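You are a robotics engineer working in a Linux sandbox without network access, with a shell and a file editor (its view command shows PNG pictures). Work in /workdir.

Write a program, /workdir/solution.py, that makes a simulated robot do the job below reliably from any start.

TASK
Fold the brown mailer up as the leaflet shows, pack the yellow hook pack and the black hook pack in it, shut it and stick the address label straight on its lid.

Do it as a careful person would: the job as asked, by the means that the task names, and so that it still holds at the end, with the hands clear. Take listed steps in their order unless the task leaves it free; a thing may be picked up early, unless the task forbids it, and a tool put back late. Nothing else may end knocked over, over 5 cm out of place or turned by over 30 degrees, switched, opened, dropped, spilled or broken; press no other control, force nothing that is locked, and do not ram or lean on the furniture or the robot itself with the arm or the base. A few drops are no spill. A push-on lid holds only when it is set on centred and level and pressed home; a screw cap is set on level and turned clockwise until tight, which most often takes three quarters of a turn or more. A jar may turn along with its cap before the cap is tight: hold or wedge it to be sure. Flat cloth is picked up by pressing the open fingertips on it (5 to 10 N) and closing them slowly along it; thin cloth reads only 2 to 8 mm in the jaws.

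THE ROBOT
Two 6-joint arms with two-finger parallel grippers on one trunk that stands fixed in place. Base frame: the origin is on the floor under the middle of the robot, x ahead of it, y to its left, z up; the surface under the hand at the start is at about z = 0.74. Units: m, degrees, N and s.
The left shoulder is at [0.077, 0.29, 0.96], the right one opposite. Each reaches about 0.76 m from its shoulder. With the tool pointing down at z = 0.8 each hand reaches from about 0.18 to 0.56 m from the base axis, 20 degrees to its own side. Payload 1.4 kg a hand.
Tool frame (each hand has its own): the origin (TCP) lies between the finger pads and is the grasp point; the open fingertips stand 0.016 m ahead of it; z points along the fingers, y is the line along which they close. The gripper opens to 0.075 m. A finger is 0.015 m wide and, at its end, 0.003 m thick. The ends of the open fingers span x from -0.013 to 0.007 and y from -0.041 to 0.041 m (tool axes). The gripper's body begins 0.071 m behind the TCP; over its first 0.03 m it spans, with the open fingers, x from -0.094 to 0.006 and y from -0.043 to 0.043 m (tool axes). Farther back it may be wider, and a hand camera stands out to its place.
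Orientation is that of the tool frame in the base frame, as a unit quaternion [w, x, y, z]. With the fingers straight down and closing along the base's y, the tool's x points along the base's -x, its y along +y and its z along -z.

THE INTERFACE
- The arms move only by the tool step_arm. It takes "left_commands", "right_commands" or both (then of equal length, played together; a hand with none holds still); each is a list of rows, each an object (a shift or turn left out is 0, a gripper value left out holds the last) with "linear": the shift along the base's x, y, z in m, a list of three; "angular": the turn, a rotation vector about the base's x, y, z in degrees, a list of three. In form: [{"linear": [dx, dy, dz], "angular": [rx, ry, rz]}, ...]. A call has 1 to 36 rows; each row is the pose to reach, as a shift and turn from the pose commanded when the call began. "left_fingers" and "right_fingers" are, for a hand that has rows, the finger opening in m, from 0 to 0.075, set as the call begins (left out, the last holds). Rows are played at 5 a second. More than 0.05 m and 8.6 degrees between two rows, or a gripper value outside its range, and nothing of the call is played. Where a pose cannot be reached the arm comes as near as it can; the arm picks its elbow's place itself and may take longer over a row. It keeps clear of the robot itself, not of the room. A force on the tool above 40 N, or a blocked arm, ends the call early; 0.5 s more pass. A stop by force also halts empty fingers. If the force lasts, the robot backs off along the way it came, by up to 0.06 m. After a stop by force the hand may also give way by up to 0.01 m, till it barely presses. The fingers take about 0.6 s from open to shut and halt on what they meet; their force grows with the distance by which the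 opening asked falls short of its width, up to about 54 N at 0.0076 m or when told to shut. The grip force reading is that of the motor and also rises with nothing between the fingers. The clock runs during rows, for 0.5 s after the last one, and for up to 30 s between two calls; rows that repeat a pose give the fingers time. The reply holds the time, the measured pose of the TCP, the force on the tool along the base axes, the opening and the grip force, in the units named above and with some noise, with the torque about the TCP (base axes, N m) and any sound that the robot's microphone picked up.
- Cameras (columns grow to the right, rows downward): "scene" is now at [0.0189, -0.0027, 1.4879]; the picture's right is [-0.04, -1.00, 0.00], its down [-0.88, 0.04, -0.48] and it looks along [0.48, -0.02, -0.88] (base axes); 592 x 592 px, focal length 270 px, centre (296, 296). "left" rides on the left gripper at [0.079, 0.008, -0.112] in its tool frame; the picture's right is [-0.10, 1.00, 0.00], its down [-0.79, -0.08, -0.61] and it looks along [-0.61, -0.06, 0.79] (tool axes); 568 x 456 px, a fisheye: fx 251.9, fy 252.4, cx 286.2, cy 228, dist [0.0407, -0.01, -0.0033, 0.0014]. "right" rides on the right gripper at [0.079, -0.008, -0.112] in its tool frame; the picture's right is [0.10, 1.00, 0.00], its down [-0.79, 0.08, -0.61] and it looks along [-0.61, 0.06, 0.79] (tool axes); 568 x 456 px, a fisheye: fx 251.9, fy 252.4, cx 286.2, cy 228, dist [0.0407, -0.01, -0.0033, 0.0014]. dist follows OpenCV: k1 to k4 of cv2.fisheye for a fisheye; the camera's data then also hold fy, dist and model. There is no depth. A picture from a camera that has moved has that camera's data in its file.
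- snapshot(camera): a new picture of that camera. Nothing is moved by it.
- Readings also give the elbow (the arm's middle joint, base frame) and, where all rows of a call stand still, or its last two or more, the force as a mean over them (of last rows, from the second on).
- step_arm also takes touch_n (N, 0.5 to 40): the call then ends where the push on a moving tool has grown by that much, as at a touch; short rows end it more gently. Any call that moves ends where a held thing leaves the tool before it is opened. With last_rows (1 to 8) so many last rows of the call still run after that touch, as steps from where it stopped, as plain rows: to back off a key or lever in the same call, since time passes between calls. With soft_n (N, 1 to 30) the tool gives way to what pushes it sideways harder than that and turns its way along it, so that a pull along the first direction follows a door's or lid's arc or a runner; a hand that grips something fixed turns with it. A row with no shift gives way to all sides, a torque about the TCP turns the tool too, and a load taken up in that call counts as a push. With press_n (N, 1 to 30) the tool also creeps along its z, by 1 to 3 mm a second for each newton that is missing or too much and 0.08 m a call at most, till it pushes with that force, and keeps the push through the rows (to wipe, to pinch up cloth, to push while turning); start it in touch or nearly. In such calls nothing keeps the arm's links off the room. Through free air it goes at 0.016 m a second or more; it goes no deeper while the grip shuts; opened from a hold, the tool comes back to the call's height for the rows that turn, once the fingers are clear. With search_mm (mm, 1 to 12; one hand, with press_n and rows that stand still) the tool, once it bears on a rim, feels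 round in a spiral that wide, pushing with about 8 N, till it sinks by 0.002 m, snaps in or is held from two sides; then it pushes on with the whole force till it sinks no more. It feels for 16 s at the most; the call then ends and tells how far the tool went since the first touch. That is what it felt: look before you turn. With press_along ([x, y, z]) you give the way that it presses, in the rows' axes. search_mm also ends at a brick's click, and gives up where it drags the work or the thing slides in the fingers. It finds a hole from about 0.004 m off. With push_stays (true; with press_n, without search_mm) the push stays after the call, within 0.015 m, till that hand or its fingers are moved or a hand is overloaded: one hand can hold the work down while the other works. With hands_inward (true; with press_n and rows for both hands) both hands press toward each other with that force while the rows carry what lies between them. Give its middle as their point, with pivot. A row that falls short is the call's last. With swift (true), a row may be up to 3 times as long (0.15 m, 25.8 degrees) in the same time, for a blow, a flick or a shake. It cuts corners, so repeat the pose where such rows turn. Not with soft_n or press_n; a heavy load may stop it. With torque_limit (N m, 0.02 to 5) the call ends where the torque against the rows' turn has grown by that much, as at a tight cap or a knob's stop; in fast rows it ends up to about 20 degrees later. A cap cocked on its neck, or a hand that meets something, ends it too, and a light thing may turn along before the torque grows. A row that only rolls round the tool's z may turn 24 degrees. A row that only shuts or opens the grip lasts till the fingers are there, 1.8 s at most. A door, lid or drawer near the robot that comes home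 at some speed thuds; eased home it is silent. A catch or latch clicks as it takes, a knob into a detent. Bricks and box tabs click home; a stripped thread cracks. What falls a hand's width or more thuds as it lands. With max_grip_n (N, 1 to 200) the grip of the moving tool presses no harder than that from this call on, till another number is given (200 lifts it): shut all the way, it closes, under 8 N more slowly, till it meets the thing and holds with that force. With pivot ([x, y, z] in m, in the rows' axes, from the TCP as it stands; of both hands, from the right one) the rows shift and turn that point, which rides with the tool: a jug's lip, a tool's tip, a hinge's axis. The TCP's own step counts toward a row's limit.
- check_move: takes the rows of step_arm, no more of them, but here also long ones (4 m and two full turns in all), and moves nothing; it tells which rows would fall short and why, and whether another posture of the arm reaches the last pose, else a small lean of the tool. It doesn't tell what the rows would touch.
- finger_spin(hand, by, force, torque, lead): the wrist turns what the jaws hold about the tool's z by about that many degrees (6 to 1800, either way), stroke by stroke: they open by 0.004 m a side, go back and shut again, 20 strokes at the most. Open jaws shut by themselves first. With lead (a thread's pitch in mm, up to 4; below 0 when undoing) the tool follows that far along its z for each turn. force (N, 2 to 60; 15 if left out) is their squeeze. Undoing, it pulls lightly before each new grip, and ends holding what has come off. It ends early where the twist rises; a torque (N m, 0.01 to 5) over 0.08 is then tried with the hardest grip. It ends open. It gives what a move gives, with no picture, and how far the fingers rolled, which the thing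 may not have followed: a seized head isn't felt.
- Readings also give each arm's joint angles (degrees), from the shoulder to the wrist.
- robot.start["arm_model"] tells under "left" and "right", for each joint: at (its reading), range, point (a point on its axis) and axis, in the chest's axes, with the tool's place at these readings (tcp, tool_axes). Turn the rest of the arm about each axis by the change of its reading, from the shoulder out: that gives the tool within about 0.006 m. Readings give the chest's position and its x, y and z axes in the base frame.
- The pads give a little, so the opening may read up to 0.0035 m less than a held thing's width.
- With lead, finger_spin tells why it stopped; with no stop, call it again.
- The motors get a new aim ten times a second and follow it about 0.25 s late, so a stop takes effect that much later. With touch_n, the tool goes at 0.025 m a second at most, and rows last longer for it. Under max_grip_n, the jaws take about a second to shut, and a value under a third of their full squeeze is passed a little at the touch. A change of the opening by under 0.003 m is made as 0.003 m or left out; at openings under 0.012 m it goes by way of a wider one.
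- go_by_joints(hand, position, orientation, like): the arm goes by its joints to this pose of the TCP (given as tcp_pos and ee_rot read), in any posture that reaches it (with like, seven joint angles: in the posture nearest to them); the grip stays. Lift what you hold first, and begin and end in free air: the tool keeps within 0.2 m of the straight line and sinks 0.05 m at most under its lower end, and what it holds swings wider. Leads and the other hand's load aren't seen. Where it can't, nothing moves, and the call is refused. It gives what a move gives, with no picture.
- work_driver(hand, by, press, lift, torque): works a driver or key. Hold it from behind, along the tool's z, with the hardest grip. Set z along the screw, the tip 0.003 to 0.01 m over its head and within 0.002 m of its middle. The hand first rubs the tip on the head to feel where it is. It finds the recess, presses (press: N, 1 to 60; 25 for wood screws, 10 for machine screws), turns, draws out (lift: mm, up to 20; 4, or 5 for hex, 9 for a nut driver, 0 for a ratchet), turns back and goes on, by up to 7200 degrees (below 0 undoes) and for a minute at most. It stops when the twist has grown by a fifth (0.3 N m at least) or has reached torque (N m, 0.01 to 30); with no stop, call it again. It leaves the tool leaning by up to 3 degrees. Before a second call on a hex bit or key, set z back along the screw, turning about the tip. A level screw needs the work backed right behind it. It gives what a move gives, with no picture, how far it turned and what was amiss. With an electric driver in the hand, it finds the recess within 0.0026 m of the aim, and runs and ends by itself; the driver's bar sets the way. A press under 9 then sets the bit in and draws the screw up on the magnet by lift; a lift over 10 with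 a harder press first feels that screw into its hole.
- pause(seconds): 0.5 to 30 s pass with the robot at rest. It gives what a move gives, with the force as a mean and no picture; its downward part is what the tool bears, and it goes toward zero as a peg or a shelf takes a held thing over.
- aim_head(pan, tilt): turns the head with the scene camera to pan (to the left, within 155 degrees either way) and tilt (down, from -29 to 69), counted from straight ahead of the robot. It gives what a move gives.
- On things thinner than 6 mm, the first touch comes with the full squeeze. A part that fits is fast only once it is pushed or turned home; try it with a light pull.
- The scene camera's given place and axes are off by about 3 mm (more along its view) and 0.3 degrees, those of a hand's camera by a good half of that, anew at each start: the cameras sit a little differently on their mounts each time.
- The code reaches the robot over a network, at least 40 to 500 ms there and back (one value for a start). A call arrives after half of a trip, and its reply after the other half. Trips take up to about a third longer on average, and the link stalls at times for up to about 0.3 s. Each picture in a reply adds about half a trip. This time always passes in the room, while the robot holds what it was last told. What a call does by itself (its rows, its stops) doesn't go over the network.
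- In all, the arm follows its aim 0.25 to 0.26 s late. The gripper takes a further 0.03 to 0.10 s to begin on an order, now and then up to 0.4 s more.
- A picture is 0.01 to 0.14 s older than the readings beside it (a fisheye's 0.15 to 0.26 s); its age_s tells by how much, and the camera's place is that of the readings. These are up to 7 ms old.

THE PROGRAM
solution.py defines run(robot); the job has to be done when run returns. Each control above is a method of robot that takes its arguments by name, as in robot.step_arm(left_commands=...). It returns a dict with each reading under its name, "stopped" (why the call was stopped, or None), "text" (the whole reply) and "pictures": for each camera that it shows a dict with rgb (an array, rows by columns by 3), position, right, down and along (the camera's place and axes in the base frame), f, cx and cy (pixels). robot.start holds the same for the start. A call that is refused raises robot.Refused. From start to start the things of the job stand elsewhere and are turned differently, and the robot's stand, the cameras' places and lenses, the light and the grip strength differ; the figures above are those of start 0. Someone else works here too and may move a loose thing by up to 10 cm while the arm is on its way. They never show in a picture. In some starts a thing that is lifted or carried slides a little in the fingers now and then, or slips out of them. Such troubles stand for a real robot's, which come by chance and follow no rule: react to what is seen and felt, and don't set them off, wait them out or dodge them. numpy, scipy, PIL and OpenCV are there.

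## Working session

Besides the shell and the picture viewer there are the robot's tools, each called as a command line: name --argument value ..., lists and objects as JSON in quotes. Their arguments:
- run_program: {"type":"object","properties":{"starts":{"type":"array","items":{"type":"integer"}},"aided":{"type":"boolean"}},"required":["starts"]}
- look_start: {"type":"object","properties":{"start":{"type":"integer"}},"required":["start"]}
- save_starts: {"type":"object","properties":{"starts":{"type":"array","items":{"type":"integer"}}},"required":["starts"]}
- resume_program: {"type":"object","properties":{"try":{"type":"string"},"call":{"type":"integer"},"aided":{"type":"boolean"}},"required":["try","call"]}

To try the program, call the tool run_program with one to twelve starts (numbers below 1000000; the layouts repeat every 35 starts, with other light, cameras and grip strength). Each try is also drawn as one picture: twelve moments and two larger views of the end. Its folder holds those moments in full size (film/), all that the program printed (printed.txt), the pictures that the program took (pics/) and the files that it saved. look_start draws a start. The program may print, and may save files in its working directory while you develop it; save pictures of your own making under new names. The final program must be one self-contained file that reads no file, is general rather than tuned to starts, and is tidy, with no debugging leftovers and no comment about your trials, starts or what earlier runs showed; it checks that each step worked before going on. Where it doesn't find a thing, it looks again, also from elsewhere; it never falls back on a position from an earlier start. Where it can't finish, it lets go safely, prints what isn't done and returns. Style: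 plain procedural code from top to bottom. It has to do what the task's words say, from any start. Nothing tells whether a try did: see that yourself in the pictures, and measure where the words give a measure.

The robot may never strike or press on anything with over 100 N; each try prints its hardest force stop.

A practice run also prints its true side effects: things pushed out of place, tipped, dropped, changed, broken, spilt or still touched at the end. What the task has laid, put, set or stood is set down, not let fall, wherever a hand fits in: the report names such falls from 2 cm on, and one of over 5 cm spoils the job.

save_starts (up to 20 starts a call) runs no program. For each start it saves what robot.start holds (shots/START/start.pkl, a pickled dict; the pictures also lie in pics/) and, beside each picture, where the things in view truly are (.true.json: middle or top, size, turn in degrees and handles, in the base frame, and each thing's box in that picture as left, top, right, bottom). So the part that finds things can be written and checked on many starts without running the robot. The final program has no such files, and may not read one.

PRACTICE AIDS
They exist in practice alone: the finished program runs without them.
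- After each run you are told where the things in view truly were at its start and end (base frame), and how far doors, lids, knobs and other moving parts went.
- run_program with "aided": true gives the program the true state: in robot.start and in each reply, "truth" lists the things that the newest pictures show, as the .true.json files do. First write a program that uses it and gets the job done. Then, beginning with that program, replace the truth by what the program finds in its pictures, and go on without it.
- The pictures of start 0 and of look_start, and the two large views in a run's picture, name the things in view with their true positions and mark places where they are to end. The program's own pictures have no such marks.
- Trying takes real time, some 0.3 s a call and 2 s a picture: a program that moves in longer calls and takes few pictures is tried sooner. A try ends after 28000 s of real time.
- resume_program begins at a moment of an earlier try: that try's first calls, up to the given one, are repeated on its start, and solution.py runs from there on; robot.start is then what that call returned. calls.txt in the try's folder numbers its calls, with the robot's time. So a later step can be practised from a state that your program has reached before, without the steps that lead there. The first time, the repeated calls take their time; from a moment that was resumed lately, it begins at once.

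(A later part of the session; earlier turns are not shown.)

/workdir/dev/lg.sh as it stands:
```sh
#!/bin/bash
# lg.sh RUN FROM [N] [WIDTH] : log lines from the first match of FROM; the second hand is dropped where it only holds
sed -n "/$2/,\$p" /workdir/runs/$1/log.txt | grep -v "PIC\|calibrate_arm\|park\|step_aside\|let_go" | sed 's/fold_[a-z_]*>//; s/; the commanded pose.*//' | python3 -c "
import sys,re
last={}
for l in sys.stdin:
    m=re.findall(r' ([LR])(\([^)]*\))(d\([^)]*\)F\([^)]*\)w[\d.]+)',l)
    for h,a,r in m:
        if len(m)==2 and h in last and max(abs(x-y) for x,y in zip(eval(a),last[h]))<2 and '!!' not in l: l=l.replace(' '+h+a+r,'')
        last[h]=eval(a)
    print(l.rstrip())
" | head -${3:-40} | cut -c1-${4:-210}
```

```bash
cd /workdir; dev/lg.sh 094_start9 "===== fold_side_left" 60 150 | grep -v "^time\|^left_\|^right_" | tail -22 ; echo; dev/lg.sh 094_start7 "===== lock_side_left" 70 150 | grep "=====\|click\|right_\|track\|lock" | head -32
```

```text
133 roll_side L(5,74,44)d(-5,1,-3)F(-0,0,5)w45.9 | li=57 box+7,-1,+0
134 roll_side L(16,74,31)d(-6,6,-3)F(-4,3,4)w28.1 | lbe=92 lt=57 li=98 box+8,-1,-1
135 roll_side L(36,78,24)d(-9,3,-2)F(-7,5,7)w28.6 | lt=55 li=104 box+10,-2,-2
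136 roll_side L(36,85,24)d(-8,3,-2)F(-1,-1,2)w8.4 R(-64,-37,34)d(11,0,7)F(0,0,1)w2.4 | li=123 box+11,-2,-2 !! stopped in row 2 (left hand): the held t
137 roll_side |  box+11,-2,-2
138 roll_side>grip L(36,85,24)d(-7,4,-2)F(-2,-0,2)w8.9 | lt=59 li=120 box+11,-2,-2
===== lock_side_left t=353 F=89 B=81 lfe=90 rfe=25 lbe=90 lo=90 lt=59 li=120 rt=1 lw=13
139 lock_side L(36,85,17)d(-5,-0,6)F(-9,3,24)w8.9 |  box+11,-2,-2
140 lock_side>release R(-64,-37,34)d(8,-3,3)F(-1,-3,3)w2.4 | lt=61 box+11,-2,-2
141 release>grip R(-64,-37,34)d(4,-2,0)F(-3,-1,1)w29.4 | F=82 lbe=90 lt=63 li=116 box+11,-2,-2
142 lock_side>release R(-63,-72,83)d(-1,-3,-1)F(3,2,-2)w29.4 |  box+11,-3,-2
143 right_back_wall>go R(104,-150,71)d(-2,-2,-2)F(-7,3,2)w0.0 | B=82 lt=66 box+11,-3,-2
144 right_back_wall>push_lid R(49,-58,81)d(13,-3,4)F(7,-1,-1)w0.0 | B=91 lt=71 li=109 box+11,-3,-3
145 right_back_wall>leave_lid R(89,-150,79)d(-2,-2,-2)F(-8,3,2)w0.0 |  box+11,-3,-3
146 right_front_wall>hop R(-81,-42,45)d(-2,-2,-2)F(1,-0,3)w0.0 | lt=77 li=104 box+10,-4,-4
147 right_front_wall>bend R(-54,-42,52)d(-12,-2,-3)F(-5,-1,2)w0.0 | F=86 lt=79 li=101 rw=40 box+10,-4,-4
148 lock_side>right_front_wall L(36,85,17)d(-3,-2,6)F(-6,4,17)w9.7 R(-81,-42,105)d(-1,-2,-1)F(-2,-3,-3)w0.0 | F=83 Lid=1 box+11,-4,-3 !! heard: click,
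149 lock_side>release L(36,85,17)d(-1,-0,4)F(-4,3,4)w9.7 | F=86 box+16,-7,-3 t1
150 release>grip L(36,85,17)d(0,-2,5)F(-3,2,6)w34.6 |  box+14,+0,-4
151 lock_side>release L(12,85,35)d(11,3,-9)F(2,-4,-3)w34.6 |  box+14,+0,-4 !! left hand out of reach, approached as far as the arm can: row 2 (row 2: 
FAILED Failed('a move was cut short: the pose is out of reach') F=87 B=89 lfe=90 rfe=25 lbe=90 lo=90 lt=79 li=100 lw=13 rw=40
===== end t=383 cpu=11 F=87 B=89 lfe=90 rfe=25 lbe=90 lo=90 lt=79 li=100 lw=13 rw=40

===== lock_side_left t=323 F=89 B=82 lfe=90 rfe=26 lbe=90 lo=90 lt=65 li=115 ro=1 rt=1 lw=13
143 lock_side L(36,85,17)d(-1,0,8)F(-5,3,20)w9.1 R(-61,-40,34)d(8,1,4)F(-2,-2,10)w2.5 | B=82 box+3,-7,-1
144 lock_side>release R(-61,-40,34)d(6,-1,1)F(-2,-2,3)w2.5 | lt=67 li=113 box+3,-7,-1
146 lock_side>release R(-60,-74,83)d(1,-0,-0)F(-1,1,-2)w29.5 |  box+2,-7,-2
147 right_back_wall>go R(104,-150,71)d(0,-0,-0)F(-7,0,2)w0.0 | lt=69 li=111 rw=-1 box+2,-7,-2
148 right_back_wall>push_lid R(49,-58,81)d(12,-0,3)F(6,-1,-0)w0.0 | B=91 Lid=4 lt=75 li=105 rw=1 box+2,-8,-2
149 right_back_wall>leave_lid R(89,-150,79)d(-1,0,1)F(-6,3,2)w0.0 |  box+2,-8,-2
150 right_front_wall>hop R(-81,-42,45)d(-2,-0,-1)F(0,-1,3)w0.0 | Lid=1 lt=78 li=102 box+2,-8,-2
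151 right_front_wall>bend L(36,85,17)d(1,-1,7)F(-3,0,18)w9.4 R(-54,-42,52)d(-9,-1,-2)F(-4,-2,1)w0.0 | F=87 rw=41 box+2,-8,-2 !! heard: click, click
152 lock_side>right_front_wall R(-81,-42,105)d(-1,-0,2)F(-1,-2,-3)w0.0 |  box+2,-8,-2
153 lock_side>release L(36,85,17)d(1,-1,5)F(-3,3,6)w9.4 |  box+6,-12,-2 t1
155 lock_side>release L(12,85,35)d(-0,-1,-1)F(3,-2,-3)w35.4 |  box+5,-4,-3
   track 0.89 box-1,-6,+0 lid 4/-999 at [370.2   1. ] 1
===== fold_side_right t=352 lfe=90 rfe=26 rbe=-10 lo=90 lt=79 li=100 rt=1 lw=13 rw=41
   track 0.87 box-2,-6,+0 back 90/91 at [370.2   1.3] 1
   track 0.58 box-5,-7,+1 at [370.8   5. ] -0
===== lock_side_right t=404 F=90 lfe=90 rfe=90 rbe=90 lo=90 lt=79 li=100 ro=90 rt=80 ri=100 rw=122
183 lock_side L(-57,37,34)d(5,6,0)F(1,1,11)w2.2 R(36,-85,17)d(2,8,6)F(-1,-1,12)w9.6 | rt=81 rw=125 box+1,+0,+3 !! heard: click, click
184 lock_side>release L(-57,37,34)d(3,8,-2)F(-3,3,2)w2.2 |  box+1,+0,+3
186 lock_side>release L(-57,71,83)d(-2,2,-2)F(1,-2,-4)w30.2 |  box+1,+0,+3
187 lock_side>release R(36,-85,17)d(-0,4,2)F(0,-0,2)w9.5 |  box+2,-1,+2
189 lock_side>release R(12,-85,35)d(1,1,0)F(1,2,-3)w35.5 | rw=111 box-6,+4,-2 t5
   track 0.82 box-4,-6,+1 lid -1/-999 at [373.3   9.9] 2
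===== press_sides t=416 lfe=90 rfe=90 lbe=90 lo=90 lt=79 li=100 ro=90 rt=81 ri=98 lw=13 rw=83
===== put_in_pack_yellow t=435 lfe=90 rfe=90 rbe=90 lo=90 lt=83 li=96 ro=90 rt=93 ri=86 lw=13 rw=83
   track 0.81 box-3,-6,-1 lid -0/-999 at [373.5  10.1] 3
===== end t=452 cpu=14 F=90 B=89 Lid=-1 lfe=90 lo=90 lt=83 li=96 ri=86 lw=13
```

```bash
cd /workdir; for s in 5 2; do dev/lg.sh 094_start$s "raise_back_wall>h\|hold>" 200 170 | grep -v "^time\|^left_\|^right_" | tail -17 | head -13; echo; done
```

```text
   track 0.95 box+1,-4,-0 t1 at [352.4  90.2] -2
92 lift_lid L(45,89,112)d(3,4,-3)F(4,2,-2)w2.2 | B=94 Lid=-7 lw=18 box-1,-3,+1
93 lift_lid L(123,90,91)d(-3,5,-5)F(-5,-1,1)w2.2 | B=48 Lid=3 lw=12 box-1,-3,+1
94 lift_lid | B=43 Lid=1 box-1,-3,+1
95 lift_lid L(115,148,102)d(13,5,-9)F(3,1,-1)w29.9 |  box-1,-3,+1
   track 0.96 box-0,-3,-1 back 45/-999 at [351.1  90.1] -0
99 hold>hop R(-12,-140,28)d(-1,1,-0)F(-0,1,2)w70.2 |  box-0,-3,-1
100 raise_back_wall>hold R(-12,-140,3)d(2,5,8)F(-3,-1,24)w69.8 |  box+1,-2,-1
101 raise_back_wall>go L(131,150,41)d(-2,0,0)F(-6,-5,3)w0.0 |  box+1,-2,-1
102 raise_back_wall>push_lid L(21,58,71)d(9,8,-5)F(4,2,-1)w0.0 | B=96 box-19,+3,+6
   track 0.64 box-2,-3,-1 at [333.4  95.7] 7
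104 raise_back_wall>push_lid L(-15,58,23)d(24,-8,18)F(-1,7,14)w0.0 R(-13,-145,3)d(4,4,9)F(-5,-2,23)w69.8 | B=142 lbe=-9 rbe=-10 box-5,-1,-0
105 raise_back_wall>insist L(-15,58,23)d(26,-9,19)F(-1,7,13)w0.0 R(-13,-145,3)d(3,3,8)F(-5,-2,24)w69.8 | lbe=-15 rbe=-15 box-5,-1,-0 !! left hand out of reach, approached

89 hold>hop R(-20,-0,28)d(1,-1,1)F(-1,-1,2)w0.0 |  box-3,+0,-0 t6
90 lift_lid>hold R(-20,-0,3)d(6,3,8)F(-0,-0,19)w0.0 | B=20 Lid=3 box-3,+0,-0
   track 0.95 box-3,-1,+0 at [357.8  19.2] -2
92 lift_lid L(45,89,112)d(6,2,-1)F(4,-1,1)w2.1 | B=93 Lid=-6 lw=19 box-3,-1,+0
93 lift_lid L(123,90,91)d(-1,1,-3)F(-6,0,3)w2.1 | B=50 Lid=2 lw=13 box-3,-1,+0
94 lift_lid | B=44 box-3,-1,+0
95 lift_lid L(115,148,102)d(0,1,-2)F(-3,-3,1)w30.1 | B=41 box-3,-1,+0
   track 0.97 box-2,-2,-0 back 44/-999 at [357.1  19.6] -2
99 hold>hop R(-12,-140,28)d(0,-0,-2)F(0,1,1)w69.9 |  box-2,-2,-0
100 raise_back_wall>hold R(-12,-140,3)d(2,4,6)F(-0,-0,22)w69.9 |  box-2,-2,-0
101 raise_back_wall>go L(131,150,41)d(0,0,-2)F(-6,-2,2)w0.0 |  box-2,-2,-0
102 raise_back_wall>push_lid L(21,58,71)d(1,3,-6)F(5,2,-2)w0.0 | B=91 box-34,+5,+12
   track 0.64 box-4,-1,-0 at [326.6  27.6] 10
```

```bash
cd /workdir && wc -l src/*.py && cat src/e_setup.py
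```

```text
  176 src/a_base.py
  208 src/b_motion.py
  181 src/c_camera.py
   95 src/d_blank.py
  182 src/e_setup.py
   87 src/f_model.py
   90 src/g_things.py
  246 src/h_fold.py
  130 src/i_walls.py
   53 src/j_packs.py
  117 src/k_lid.py
   62 src/l_label.py
   81 src/m_job.py
 1708 total


# ---------------------------------------------------------------- getting ready

def ease(hand, T, more=np.zeros((0, 3))):
    """How far a pose keeps from the joints' limits, and the arm from the base plate, from the things on the table, from
    more points and from the table's left end, where a wall may stand; in degrees, or steps of 2 mm. Below 0 it is not to be had."""
    margin = motor_joints(hand, T)[1]
    centres, radii = arm_balls(hand, joints_for(hand, T)[0])
    plate = np.maximum(centres[10:, 0] - PLATE[0], centres[10:, 2] - PLATE[1]) - 0.8 * radii[10:]
    x, y, _ = apply(inv(S["table"]), centres[5:]).T
    wall = np.maximum(S["table size"][1] - 0.1 - y, np.minimum(x + S["table size"][0] - 0.06, S["table size"][1] - y)) - radii[5:]
    offsets = centres[10:-2, None] - np.vstack([S["obstacles"], more])
    offsets[..., 2] = offsets[..., 2].clip(0)
    things = np.linalg.norm(offsets, axis=2).min(1, initial=1) - radii[10:-2]
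    return min(margin, 500 * min(plate.min(), wall.min(), things.min()) + 3)


def on_table_by(points):
    """How far the points all keep inside the table's edges."""
    return np.min(S["table size"] - np.abs(apply(inv(S["table"]), points)[..., :2]))


SIGHT_POSTURES = ((0, 0.04, 0.13, 0, 0, 0), (-0.08, 0.1, 0.08, -30, -25, 0), (-0.04, -0.05, 0.07, 70, 0, -25), (0.08, 0, 0.07, 90, -10, 20),
                  (0.1, 0.06, 0.08, 0, -30, 20), (0.06, 0.1, 0.07, -80, -10, -20), (-0.06, 0.06, 0.06, -60, 10, 20), (0, 0.06, 0.1, 20, 10, -15))


def calibrate_arm(hand, count):
    """Sights the flat blank with a hand's camera from one posture after the other, till it has so many sights."""
    s, blank, sights = SIDE[hand], S["box"], S["sights"][hand]
    reach = blank[:3, 3] - (0.06, 0.3 * s, TABLE)
    centre = blank[:3, 3] - unit(reach) * max(0, np.linalg.norm(reach) - 0.46)
    toward = np.degrees(np.arctan2(reach[1], reach[0]))
    for dx, dy, height, yaw, pitch, lean in np.roll(SIGHT_POSTURES, -len(sights), 0):
        R = rz(toward) @ ry(pitch) @ rx(s * lean) @ rz(s * yaw) @ DOWN
        T = pose(R, centre + vec(dx, s * dy, height))
        if len(sights) < count and ease(hand, T) > 3:
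            move({hand: swing(hand, S["aim"][hand], T)}, speed=0.2, rest=1)
            if not sights:
                balance_hand_camera(hand)
            sight_blank(hand, blank)
    require(len(sights) > count / 2, f"the {hand} hand's camera did not find the blank")


DRAG_SPOTS = np.c_[vec((0, 125), (88, 110), (170, 0), (88, -110), (0, -125), (-88, -110), (-90, 0), (-88, 110)) / 1000, [CARD] * 8]


def drag(goal):
    """Presses a fingertip of each hand on the blank, far apart, and slides it toward the goal pose, turning it by
    50 degrees at most. Where both hands do not reach it, the nearer one draws it closer."""
    start, twist = S["box"], yaw_of(inv(S["box"]) @ goal)
    goal = goal @ pose(rz(np.clip(twist, -50, 50) - twist))
    heading = rz(np.degrees(np.arctan2(start[1, 3], start[0, 3])))
    ends = lambda poses: [raised(T, height) for T in (poses[0], poses[-1]) for height in (0, 0.07)]

    def way(hand, spot):
        tips = [apply(between(start, goal, f), spot) for f in np.linspace(0, 1, 7)]
        ways = [[pose(R, tip - R @ TIP) for tip in tips] for R in (
            heading @ ry(-pitch) @ rx(-SIDE[hand] * lean) @ DOWN for lean, pitch in ((20, 10), (20, -10), (30, 25), (45, 35), (15, 40)))]
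        return easiest(hand, ends, ways)

    def merit(ways):
        tips = np.array([[apply(T, TIP) for T in poses] for poses in ways.values()])
        apart = ((tips[0] - tips[-1]) @ heading)[:, 1].min()
        return min(8, 500 * on_table_by(tips) - 4, 200 * apart - 20, *(ease(h, T) for h in ways for T in ends(ways[h]))) + 10 * apart

    ways = max(({"left": way("left", a), "right": way("right", b)} for a, b in zip(DRAG_SPOTS, np.roll(DRAG_SPOTS, 4, 0))), key=merit)
    if merit(ways) < 0:
        nearer = "left" if start[1, 3] > 0 else "right"
        ways = {nearer: way(nearer, (0, 0, CARD))}
    for hand in ways:
        if len(S["sights"][hand]) < 3:
            calibrate_arm(hand, 3)
            park(hand)
    paths, down = {}, vec(0, 0, -7)
    for hand, poses in ways.items():
        hop(hand, raised(poses[0], 0.025), 0.07, 0)
        pulls = [down + 4 * (B - A)[:3, 3] / (distance(A, B) + 0.0003) for A, B in zip(poses, poses[1:])]
        paths[hand] = [poses[0], (poses[0], down), *zip(poses[1:], pulls), (poses[-1], down), poses[-1], raised(poses[-1], 0.07)]
    move(paths, speed=0.08)
    park(*ways)


def locate_blank():
    """Finds the flat blank, with the hands parked; gives the picture."""
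    picture = without_arms(look("scene"), S["reply"])
    blank = find_blank(picture)
    require(blank is not None, "the flat mailer was not found")
    S["box"] = blank
    return picture


def find_obstacles(picture):
    """Notes points on top of all that stands or lies on the table, but for the blank."""
    xs, ys = [np.arange(0.03 - size, size - 0.03, 0.005) for size in S["table size"]]
    rgb = plan_view(picture, S["table"], xs, ys)
    free = (is_table(rgb) > 0.9) & (rgb.sum(-1) > 0.5 * S["table colour"].sum())
    taken = cv2.morphologyEx((~free * is_seen(rgb)).astype(np.uint8), cv2.MORPH_OPEN, np.ones((3, 3)))
    i, j = np.nonzero(taken[::2, ::2])
    points = apply(S["table"], np.c_[xs[2 * i], ys[2 * j], 0 * i + FEEDER_TOP + 0.005])
    for pack in (find_pack(colour, picture) for colour in PLACES):
        if pack is not None:
            points[np.linalg.norm((points - pack[:3, 3])[:, :2], axis=1) < 0.07, 2] = TABLE + PACK[:, 2].max()
    S["obstacles"] = points[depths(OUTLINE, apply(inv(S["box"]), points)) < -0.012]


def depths(polygon, points):
    """How far the points lie inside a polygon."""
    polygon = polygon.astype(np.float32)
    return np.array([cv2.pointPolygonTest(polygon, (x, y), True) for x, y, _ in points.tolist()])


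def survey():
    """Finds the blank, the table and what stands on it."""
    S.update({"angles": dict.fromkeys(PANELS, 0.0), "table": on_table(0.5, 0.15, 0), "table size": vec(0.4, 0.65)})
    park(*HANDS)
    balance_scene_camera()
    picture = locate_blank()
    calibrate_head(picture, S["box"])
    S["table colour"] = table_colour(picture)
    find_table(picture)
    park(*HANDS)
    picture = locate_blank()
    find_table(picture)
    find_obstacles(picture)


# The room that the blank and the fingers need, and the hands' most awkward poses (hand, fingertips in mm, lean, pitch
# and roll) while the front wall is lifted by its right ear, and from then on.
ROOM = vec((-135, 165), (-65, 240), (65, 240), (230, 145), (292, 80), (292, -80), (230, -145), (65, -240), (-65, -240), (-135, -165)) / 1000
FEET = vec((-0.055, 0.09, 0), (-0.055, -0.09, 0), (-0.04, -0.135, 0))
LIFTING_POSES = [("right", (-90, -97, 26), 42, 0, 0), ("right", (-70, -102, 38), 42, -40, 0), ("left", (-15, 20, -20), 30, -8, 0),
                 ("left", (48, 40, 28), 40, 0, 0)]
TAKING_POSES = [("right", (-70, -30, 31), 30, 24, 90)]
FOLDING_POSES = [("right", (-70, -42, 31), 35, 24, 90), ("left", (-30, 235, 7), 35, 18, 0), ("right", (-30, -235, 7), 35, 27, 0),
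                 ("right", (82, -154, 32), 38, 22, 0), ("left", (2, 85, 42), 0, 52, 0), ("right", (106, -142, 145), 60, 0, 90),
                 ("right", (48, -10, 160), 25, -10, 90), ("left", (155, 88, 50), 64, 20, -20)]


def choose_place(poses, feet):
    """The mailer's pose at which the hands reach these poses most easily, while the room around it is free and its feet
    are on the table; also how bad that pose still is."""
    poses = [(hand, inv(S["box"]) @ slanted(hand, vec(*tip) / 1000, *slant)) for hand, tip, *slant in poses]

    def badness(x):
        box = on_table(x[0] / 100, x[1] / 100, 2 * x[2])
        shortfalls = np.array([ease(hand, box @ T) for hand, T in poses])
        intrusion = depths(ROOM, apply(inv(box), S["obstacles"])).clip(0)
        return (np.sum(np.exp(np.minimum(-shortfalls / 5, 1)) + (-shortfalls).clip(5) - 5) + (intrusion.max(initial=0) / 0.012) ** 2
                + np.sum((intrusion / 0.04) ** 2) + (min(0, on_table_by(apply(box, feet))) / 0.003) ** 2 + (x[2] / 25) ** 2)

    fits = [minimize(badness, x, method="Nelder-Mead", options=dict(initial_simplex=x + 2 * np.eye(4, 3), xatol=0.2, fatol=0.02))
            for x in (vec(37, 1, 2), vec(37, 12, 6))]
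    best = min(fits, key=lambda fit: fit.fun)
    return on_table(best.x[0] / 100, best.x[1] / 100, 2 * best.x[2]), best.fun


def lifting_place(hand):
    """The place at which a hand best lifts the front wall by the ear on its side."""
    poses = LIFTING_POSES if hand == "right" else [(other(h), (u, -v, z), *slant) for h, (u, v, z), *slant in LIFTING_POSES]
    return choose_place(poses + TAKING_POSES, np.vstack([FEET, (-0.095, SIDE[hand] * 0.15, 0)]))


def make_ready():
    """Slides the blank to where the arms can work on it, and calibrates them on it there."""
    places = {hand: lifting_place(hand) for hand in HANDS}
    S["ear hand"] = min(HANDS, key=lambda hand: places[hand][1] + 0.05 * SIDE[hand])
    goal = places[S["ear hand"]][0]
    for drags_left in range(6, -1, -1):
        if distance(S["box"], goal) < 0.012 and angle_between(S["box"], goal) < 5:
            break
        require(drags_left, "the blank could not be slid to its place")
        drag(goal)
        locate_blank()
    for hand in HANDS:
        calibrate_arm(hand, 8)
        park(hand)
    before = S["box"]
    locate_blank()
    if distance(before, S["box"]) > 0.004 or angle_between(before, S["box"]) > 1.5:
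        S.update(sights={h: [] for h in HANDS}, error={h: np.zeros(20) for h in HANDS})
        raise Failed("the blank has been moved")
```

```bash
cd /workdir && cat src/h_fold.py
```

```text
# ---------------------------------------------------------------- working on the mailer

def slanted(hand, tip, lean, pitch=0, roll=0, finger=0.0):
    """The pose of a hand that leans out to its own side and points forward by pitch, with its fingertips at tip in the
    mailer's frame. Its camera faces the front at roll 0 and its own side at roll 90. With open jaws, finger leads from
    their middle to the fingertip meant: above 0 the outer one at roll 0, the rear one at roll 90."""
    s = SIDE[hand]
    R = ry(-pitch) @ rx(-s * lean) @ rz(-s * roll)
    return S["box"] @ hand_pose(tip, R @ (0, 0, -1), R @ (-1, 0, 0), TIP + vec(0, s * finger, 0))


def easiest(hand, poses_for, choices):
    """The first of the choices whose poses the arm reaches with ease; else the one that comes nearest to that."""
    return max(choices, key=lambda choice: min(8, *(ease(hand, T) for T in poses_for(choice))))


def along_box(v):
    return S["box"][:3, :3] @ np.asarray(v, float)


def outward(name, angle):
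    return along_box(crease_frame(name, angle)[:3, 0])


def tangent(name, angle):
    return along_box(crease_frame(name, angle)[:3, 2])


def hold(hand, u, v, lean, pitch=0, roll=0, force=23, width=0):
    """Presses the mailer onto the table with the fingertips, with this force or as hard as the soft wrist allows."""
    T = slanted(hand, (u, v, CARD), lean, pitch, roll)
    q = motor_joints(hand, T)[0]
    force *= min(1, 22 / angle_between(arm_frames(hand, q)[4], arm_frames(hand, q + wind_up(hand, q, vec(0, 0, -force)))[4]))
    hop(hand, raised(T, 0.025), width=width)
    move({hand: [T, (T, (0, 0, -force))]}, speed=0.08)
    S["hold"] = hand, T, force


def let_go(height):
    hand, T, _ = S.pop("hold")
    move({hand: [T, raised(T, height)]}, speed=0.12)


def release(width=0.03, back=0.06):
    """Opens the holding hand and draws it back along its fingers."""
    hand, T, _ = S.pop("hold")
    move({hand: T})
    grip({hand: width}, 2, max_grip_n=200)
    move({hand: backed(T, back)})


def work(hand, steps, **options):
    """Moves a hand through poses and forces, while the holding hand pushes the other way."""
    steps = [step if isinstance(step, tuple) else (step, np.zeros(3)) for step in steps]
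    paths = {hand: steps}
    if "hold" in S:
        holder, T, force = S["hold"]
        twist = lambda U, push: np.cross(apply(U, TIP) - apply(T, TIP), push)[2] / STIFFNESS[5]
        paths[holder] = [(hand_pose(apply(T, TIP), *(rz(-twist(U, push)) @ T[:3, [2, 0]]).T), vec(-0.7 * push[0], -0.7 * push[1], -force))
                         for U, push in steps]
    move(paths, **options)


def insist(hand, limit, rest):
    """Pushes harder, up to a limit, till the fingertips are where they are aimed."""
    for _ in range(2):
        q = motor_joints(hand, S["aim"][hand])[0]
        tip = lambda force: apply(arm_frames(hand, q + wind_up(hand, q, force))[4], TIP)
        give = np.stack([tip(0.1 * axis) - tip(np.zeros(3)) for axis in np.eye(3)], 1) / 0.1
        push = S["push"][hand] + np.linalg.solve(give, apply(S["aim"][hand], TIP) - apply(tool(hand), TIP))
        work(hand, [(S["aim"][hand], push * min(1, limit / np.linalg.norm(push)))], rest=rest)


def spring(name, angle):
    """The moment (N m) with which a crease resists at this angle."""
    length = np.ptp(apply(UNCREASE[name], PANELS[name][2])[:, 1])
    return 0.014 * length * np.clip(angle - S["angles"][name], 0, 8 + 0.39 * max(angle, 0))


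def bend(hand, name, radius, way, rest=0):
    """Pushes a panel round its crease with the shut fingertips.
    way: rows of the angle, the place along the crease, and the hand's lean, pitch and roll."""
    way = np.array(way, float)
    legs = [np.linspace(a, b, 1 + max(1, int(abs(b[0] - a[0]) / 12)))[1:] for a, b in zip(way, way[1:])]
    work(hand, [(slanted(hand, on_arc(name, angle, radius, along, 0.0045), *attitude), spring(name, angle) / radius * tangent(name, angle))
                for angle, along, *attitude in np.vstack([way[:1]] + legs)], speed=0.07, rest=rest)


def step_aside(*hands):
    """Takes the hands out to their sides, from where they do not hide the mailer."""
    ways = {}
    for hand in hands:
        up = at_least(S["aim"][hand], 0.09)
        ways[hand] = [up] + swing(hand, up, slanted(hand, (0, SIDE[hand] * 0.21, 0.13), 15, 15, 45))
    move(ways, speed=0.22)
    for hand in hands:
        renew_command(hand)


# ---------------------------------------------------------------- the front and the back wall

def flick(hand, name):
    """Pushes a fingertip against a flat ear's edge and drags the edge up, so that it stays a little up.
    Gives how much higher than thought the fingertip felt the table."""
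    edge = lambda a, r=0.053: slanted(hand, on_arc(name, a, r, SIDE[hand] * 0.08, 0.0015), 8, finger=0.03)
    beside = edge(0, 0.06)
    hop(hand, raised(beside, 0.03), width=0.06)
    move({hand: [raised(beside, 0.008), beside, (beside, (0, 0, -3))]}, speed=0.06, rest=1)
    level = tool(hand)[2, 3] - beside[2, 3]
    start, down, inward = raised(beside, level), vec(0, 0, -1.5), -5 * outward(name, 0)
    work(hand, [raised(start, 0.002), start, (start, down), (raised(edge(0), level), down + inward)], speed=0.02, rest=2)
    work(hand, [(raised(edge(0), level), inward)], rest=2)
    work(hand, [(raised(edge(a), level), 1.2 * tangent(name, a) - 5 * outward(name, a)) for a in (8, 16, 24, 32)], speed=0.03, rest=8)
    work(hand, [raised(edge(32), level), raised(edge(32, 0.065), level)], speed=0.08)
    return level


def lift_front_wall(hand):
    """Gets under a front ear, pinches it and lifts the front wall off the table by it."""
    s, name = SIDE[hand], hand + " front ear"
    hold(other(hand), -0.015, s * -0.02, 40, -8)
    level = flick(hand, name)
    under = lambda a, r, u, lean, width: raised(slanted(hand, on_arc(name, a, r, s * u, 0.0015), lean, finger=width / 2), level)
    work(hand, [raised(under(0, 0.066, 0.082, 25, 0.03), 0.015)], fingers={hand: 0.03})
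    work(hand, [raised(under(0, r, 0.082, 30, 0.03), 0.0015) for r in (0.064, 0.045)], speed=0.04)
    work(hand, [under(20, 0.04, 0.085, 38, 0.03), under(35, 0.032, 0.088, 42, 0.03), under(48, 0.026, 0.09, 42, 0.018)], speed=0.05)
    pinched = under(48, 0.026, 0.09, 42, 0.003)
    work(hand, [pinched], fingers={hand: 0}, rest=3)
    require(opening(hand) > 0.001, "the front ear was not caught")
    turned = lambda a: S["box"] @ crease_frame("front", a) @ inv(S["box"] @ crease_frame("front")) @ pinched
    work(hand, [(turned(a), vec(0, 0, 2.5)) for a in (5, 15, 30, 40)], speed=0.05, rest=8)
    work(hand, [turned(20)])
    work(hand, [turned(20)], fingers={hand: 0.02}, rest=2)
    work(hand, [backed(turned(20), 0.06)])
    let_go(0.06)
    S["angles"].update({"front": 19, name: 25})
    step_aside(*HANDS)
    track("front")
    require(S["angles"]["front"] > 10, "the front wall did not stay off the table")


def raise_front_wall(hand):
    """Pushes the lifted front wall up by its edge, with the front finger, and on past upright."""
    along, start, width = -SIDE[hand] * 0.03, S["angles"]["front"], 0.05
    hold(other(hand), 0.048, SIDE[hand] * -0.04, 40)
    finger_at = lambda point, lean=25, pitch=8: slanted(hand, point, lean, pitch, 90, -width / 2)
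    at_edge = lambda a, out=0.0: backed(finger_at(on_arc("front", a, 0.061, along, 0.0015) - (out, 0, 0)), -0.011)
    on_face = lambda a, radius, behind: finger_at(on_arc("front", a, radius, along, behind), 30)
    hop(hand, raised(at_edge(start, 0.012), 0.04), width=width)
    work(hand, [at_edge(start, 0.012), at_edge(start, 0.002)]
         + [(at_edge(a), along_box(4 * ry(-min(30, 90 - a))[:, 0])) for a in np.linspace(start + 2, 70, 4)], speed=0.06)
    work(hand, [(on_face(a, 0.049, 0.0015), spring("front", a) / 0.049 * tangent("front", a)) for a in (85, 98, 112)], speed=0.07, rest=10)
    work(hand, [on_face(80, 0.05, 0.002), on_face(50, 0.055, 0.003), raised(on_face(50, 0.055, 0.003), 0.05)])
    let_go(0.09)
    S["angles"]["front"] = 59
    step_aside(*HANDS)
    track("front")
    require(S["angles"]["front"] > 42, "the front wall did not stay up")


def pinch(hand, T, width, over, back=0.055):
    """Comes along the fingers to pose T and shuts the jaws on the card there."""
    hop(hand, backed(T, back), over, width)
    move({hand: T}, speed=0.1)
    grip({hand: 0})
    require(opening(hand) > 0.001, f"the {hand} hand did not catch the card")


def on_wing(back, lid, fold):
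    """The pose, in the mailer's frame, of the left jaws on the lid's wing: at these slopes of the back wall and the lid,
    and this fold of the wing."""
    return placings({"back": back, "lid": lid - back, "left wing": fold})["left wing"] @ hand_pose((0.168, 0.09, 0.0015), (-0.06, -1, 0))


def lift_lid(place):
    """Lifts the blank by its front wall and trails it to a place, takes the wing of the lid that is then off the table,
    sets the blank down and pulls the lid up."""
    hand, holder = "left", "right"
    angle = max(S["angles"]["front"], 66)
    grasp = inv(S["box"]) @ slanted(holder, on_arc("front", angle, 0.032, 0.03), 30, 90 - angle, 90)
    drooping = pose(ry(19), (-0.003, 0, -0.023)) @ on_wing(4, 10, 22)
    aloft = easiest(hand, lambda T: [T @ drooping], [place @ pose(rz(yaw) @ rx(15), (0, -0.02, 0.1)) for yaw in (0, 7, 14, 21)])
    pinch(holder, S["box"] @ grasp, 0.06, 0.1)
    hop(hand, backed(aloft @ drooping, 0.07), 0.1, 0.066)
    move({holder: [raised(S["box"] @ grasp, 0.03), aloft @ grasp]}, speed=0.1, rest=2)
    move({hand: aloft @ drooping}, speed=0.1)
    grip({hand: 0})
    caught = opening(hand) > 0.001
    S["box"] = place
    move({holder: [raised(place @ grasp, 0.04), place @ grasp],
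          hand: [raised(place @ on_wing(12, 12, 24), 0.025), place @ on_wing(24, 24, 26)]}, speed=0.08)
    require(caught, "the lid's wing was not caught")
    S["hold"] = holder, place @ grasp, 0
    release(0.05, 0.045)
    hold(holder, -0.02, 0, 15, 20, 90, force=15)
    S["angles"].update({"back": 22, "lid": 2, "left wing": 26})
    track()
    bent = lambda a: np.sign(a) * min(abs(a), 8 + 0.37 * abs(a))
    work(hand, [(S["box"] @ on_wing(back, lid, fold), (0.057 * bent(back) - 0.049 * bent(lid - back)) * tangent("back", back))
                for back, lid, fold in ((24, 24, 26), (42, 39, 26), (60, 54, 23), (80, 70, 20), (100, 86, 18))], speed=0.07, rest=3)
    work(hand, [S["box"] @ on_wing(75, 70, 15), S["box"] @ on_wing(52, 52, 12)], speed=0.07)
    work(hand, [S["aim"][hand]], fingers={hand: 0.03}, rest=2)
    work(hand, [backed(S["aim"][hand], 0.06)])
    let_go(0.09)
    S["angles"].update({"back": 46, "lid": 0, "left wing": 10})
    step_aside(*HANDS)
    track("back", also={"back": 0})
    require(S["angles"]["back"] > 30, "the lid did not stay up")


def behind_lid(hand, angle, radius, pitch, v=0.058):
    """The pose of shut fingers that come from the side behind the lid, at this angle of the back wall."""
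    return slanted(hand, on_arc("back", angle, radius, SIDE[hand] * v, 0.0065), np.interp(angle, (122, 160), (62, 32)), pitch)


def push_lid(hand, way, rest=0):
    """Pushes the back wall round its crease by the lid. way: rows of the angle, the radius and the hand's pitch."""
    work(hand, [(behind_lid(hand, angle, radius, pitch), spring("back", angle) / radius * tangent("back", angle))
                for angle, radius, pitch in way], speed=0.08, rest=rest)


def leave_lid(hand, *angles):
    """Lets the back wall spring back through these angles and takes the fingers out to the side."""
    work(hand, [behind_lid(hand, angle, 0.084, max(0, 70 - angle)) for angle in angles]
         + [behind_lid(hand, angles[-1], 0.084, max(0, 70 - angles[-1]), 0.15)], speed=0.1)


def raise_back_wall():
    """Bends the back wall far over, by the lid, so that it comes to rest about upright."""
    start = min(S["angles"]["back"] - 12, 60)
    hold("right", -0.012, -0.14, 45, 0, 90, force=17, width=0.07)
    go("left", behind_lid("left", start, 0.084, 20, 0.15), 0)
    push_lid("left", [(start, 0.084, 20), (70, 0.082, 8), (90, 0.08, 0), (105, 0.08, 0), (122, 0.078, 5)], 1)
    rest, S["angles"]["back"] = S["angles"]["back"], 118
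    track()
    S["angles"]["back"] = rest
    push_lid("left", [(122, 0.078, 5), (137, 0.078, 10), (150, 0.076, 15), (168, 0.074, 15)], 2)
    insist("left", 12, rest=3)
    leave_lid("left", 150, 135, 120, 100, 76)
    let_go(0.09)
    S["angles"].update({"back": 88, "left back ear": -18, "right back ear": -18})
    step_aside(*HANDS)
    track("front", "back")
    require(S["angles"]["back"] > 64, "the back wall did not stay up")
```

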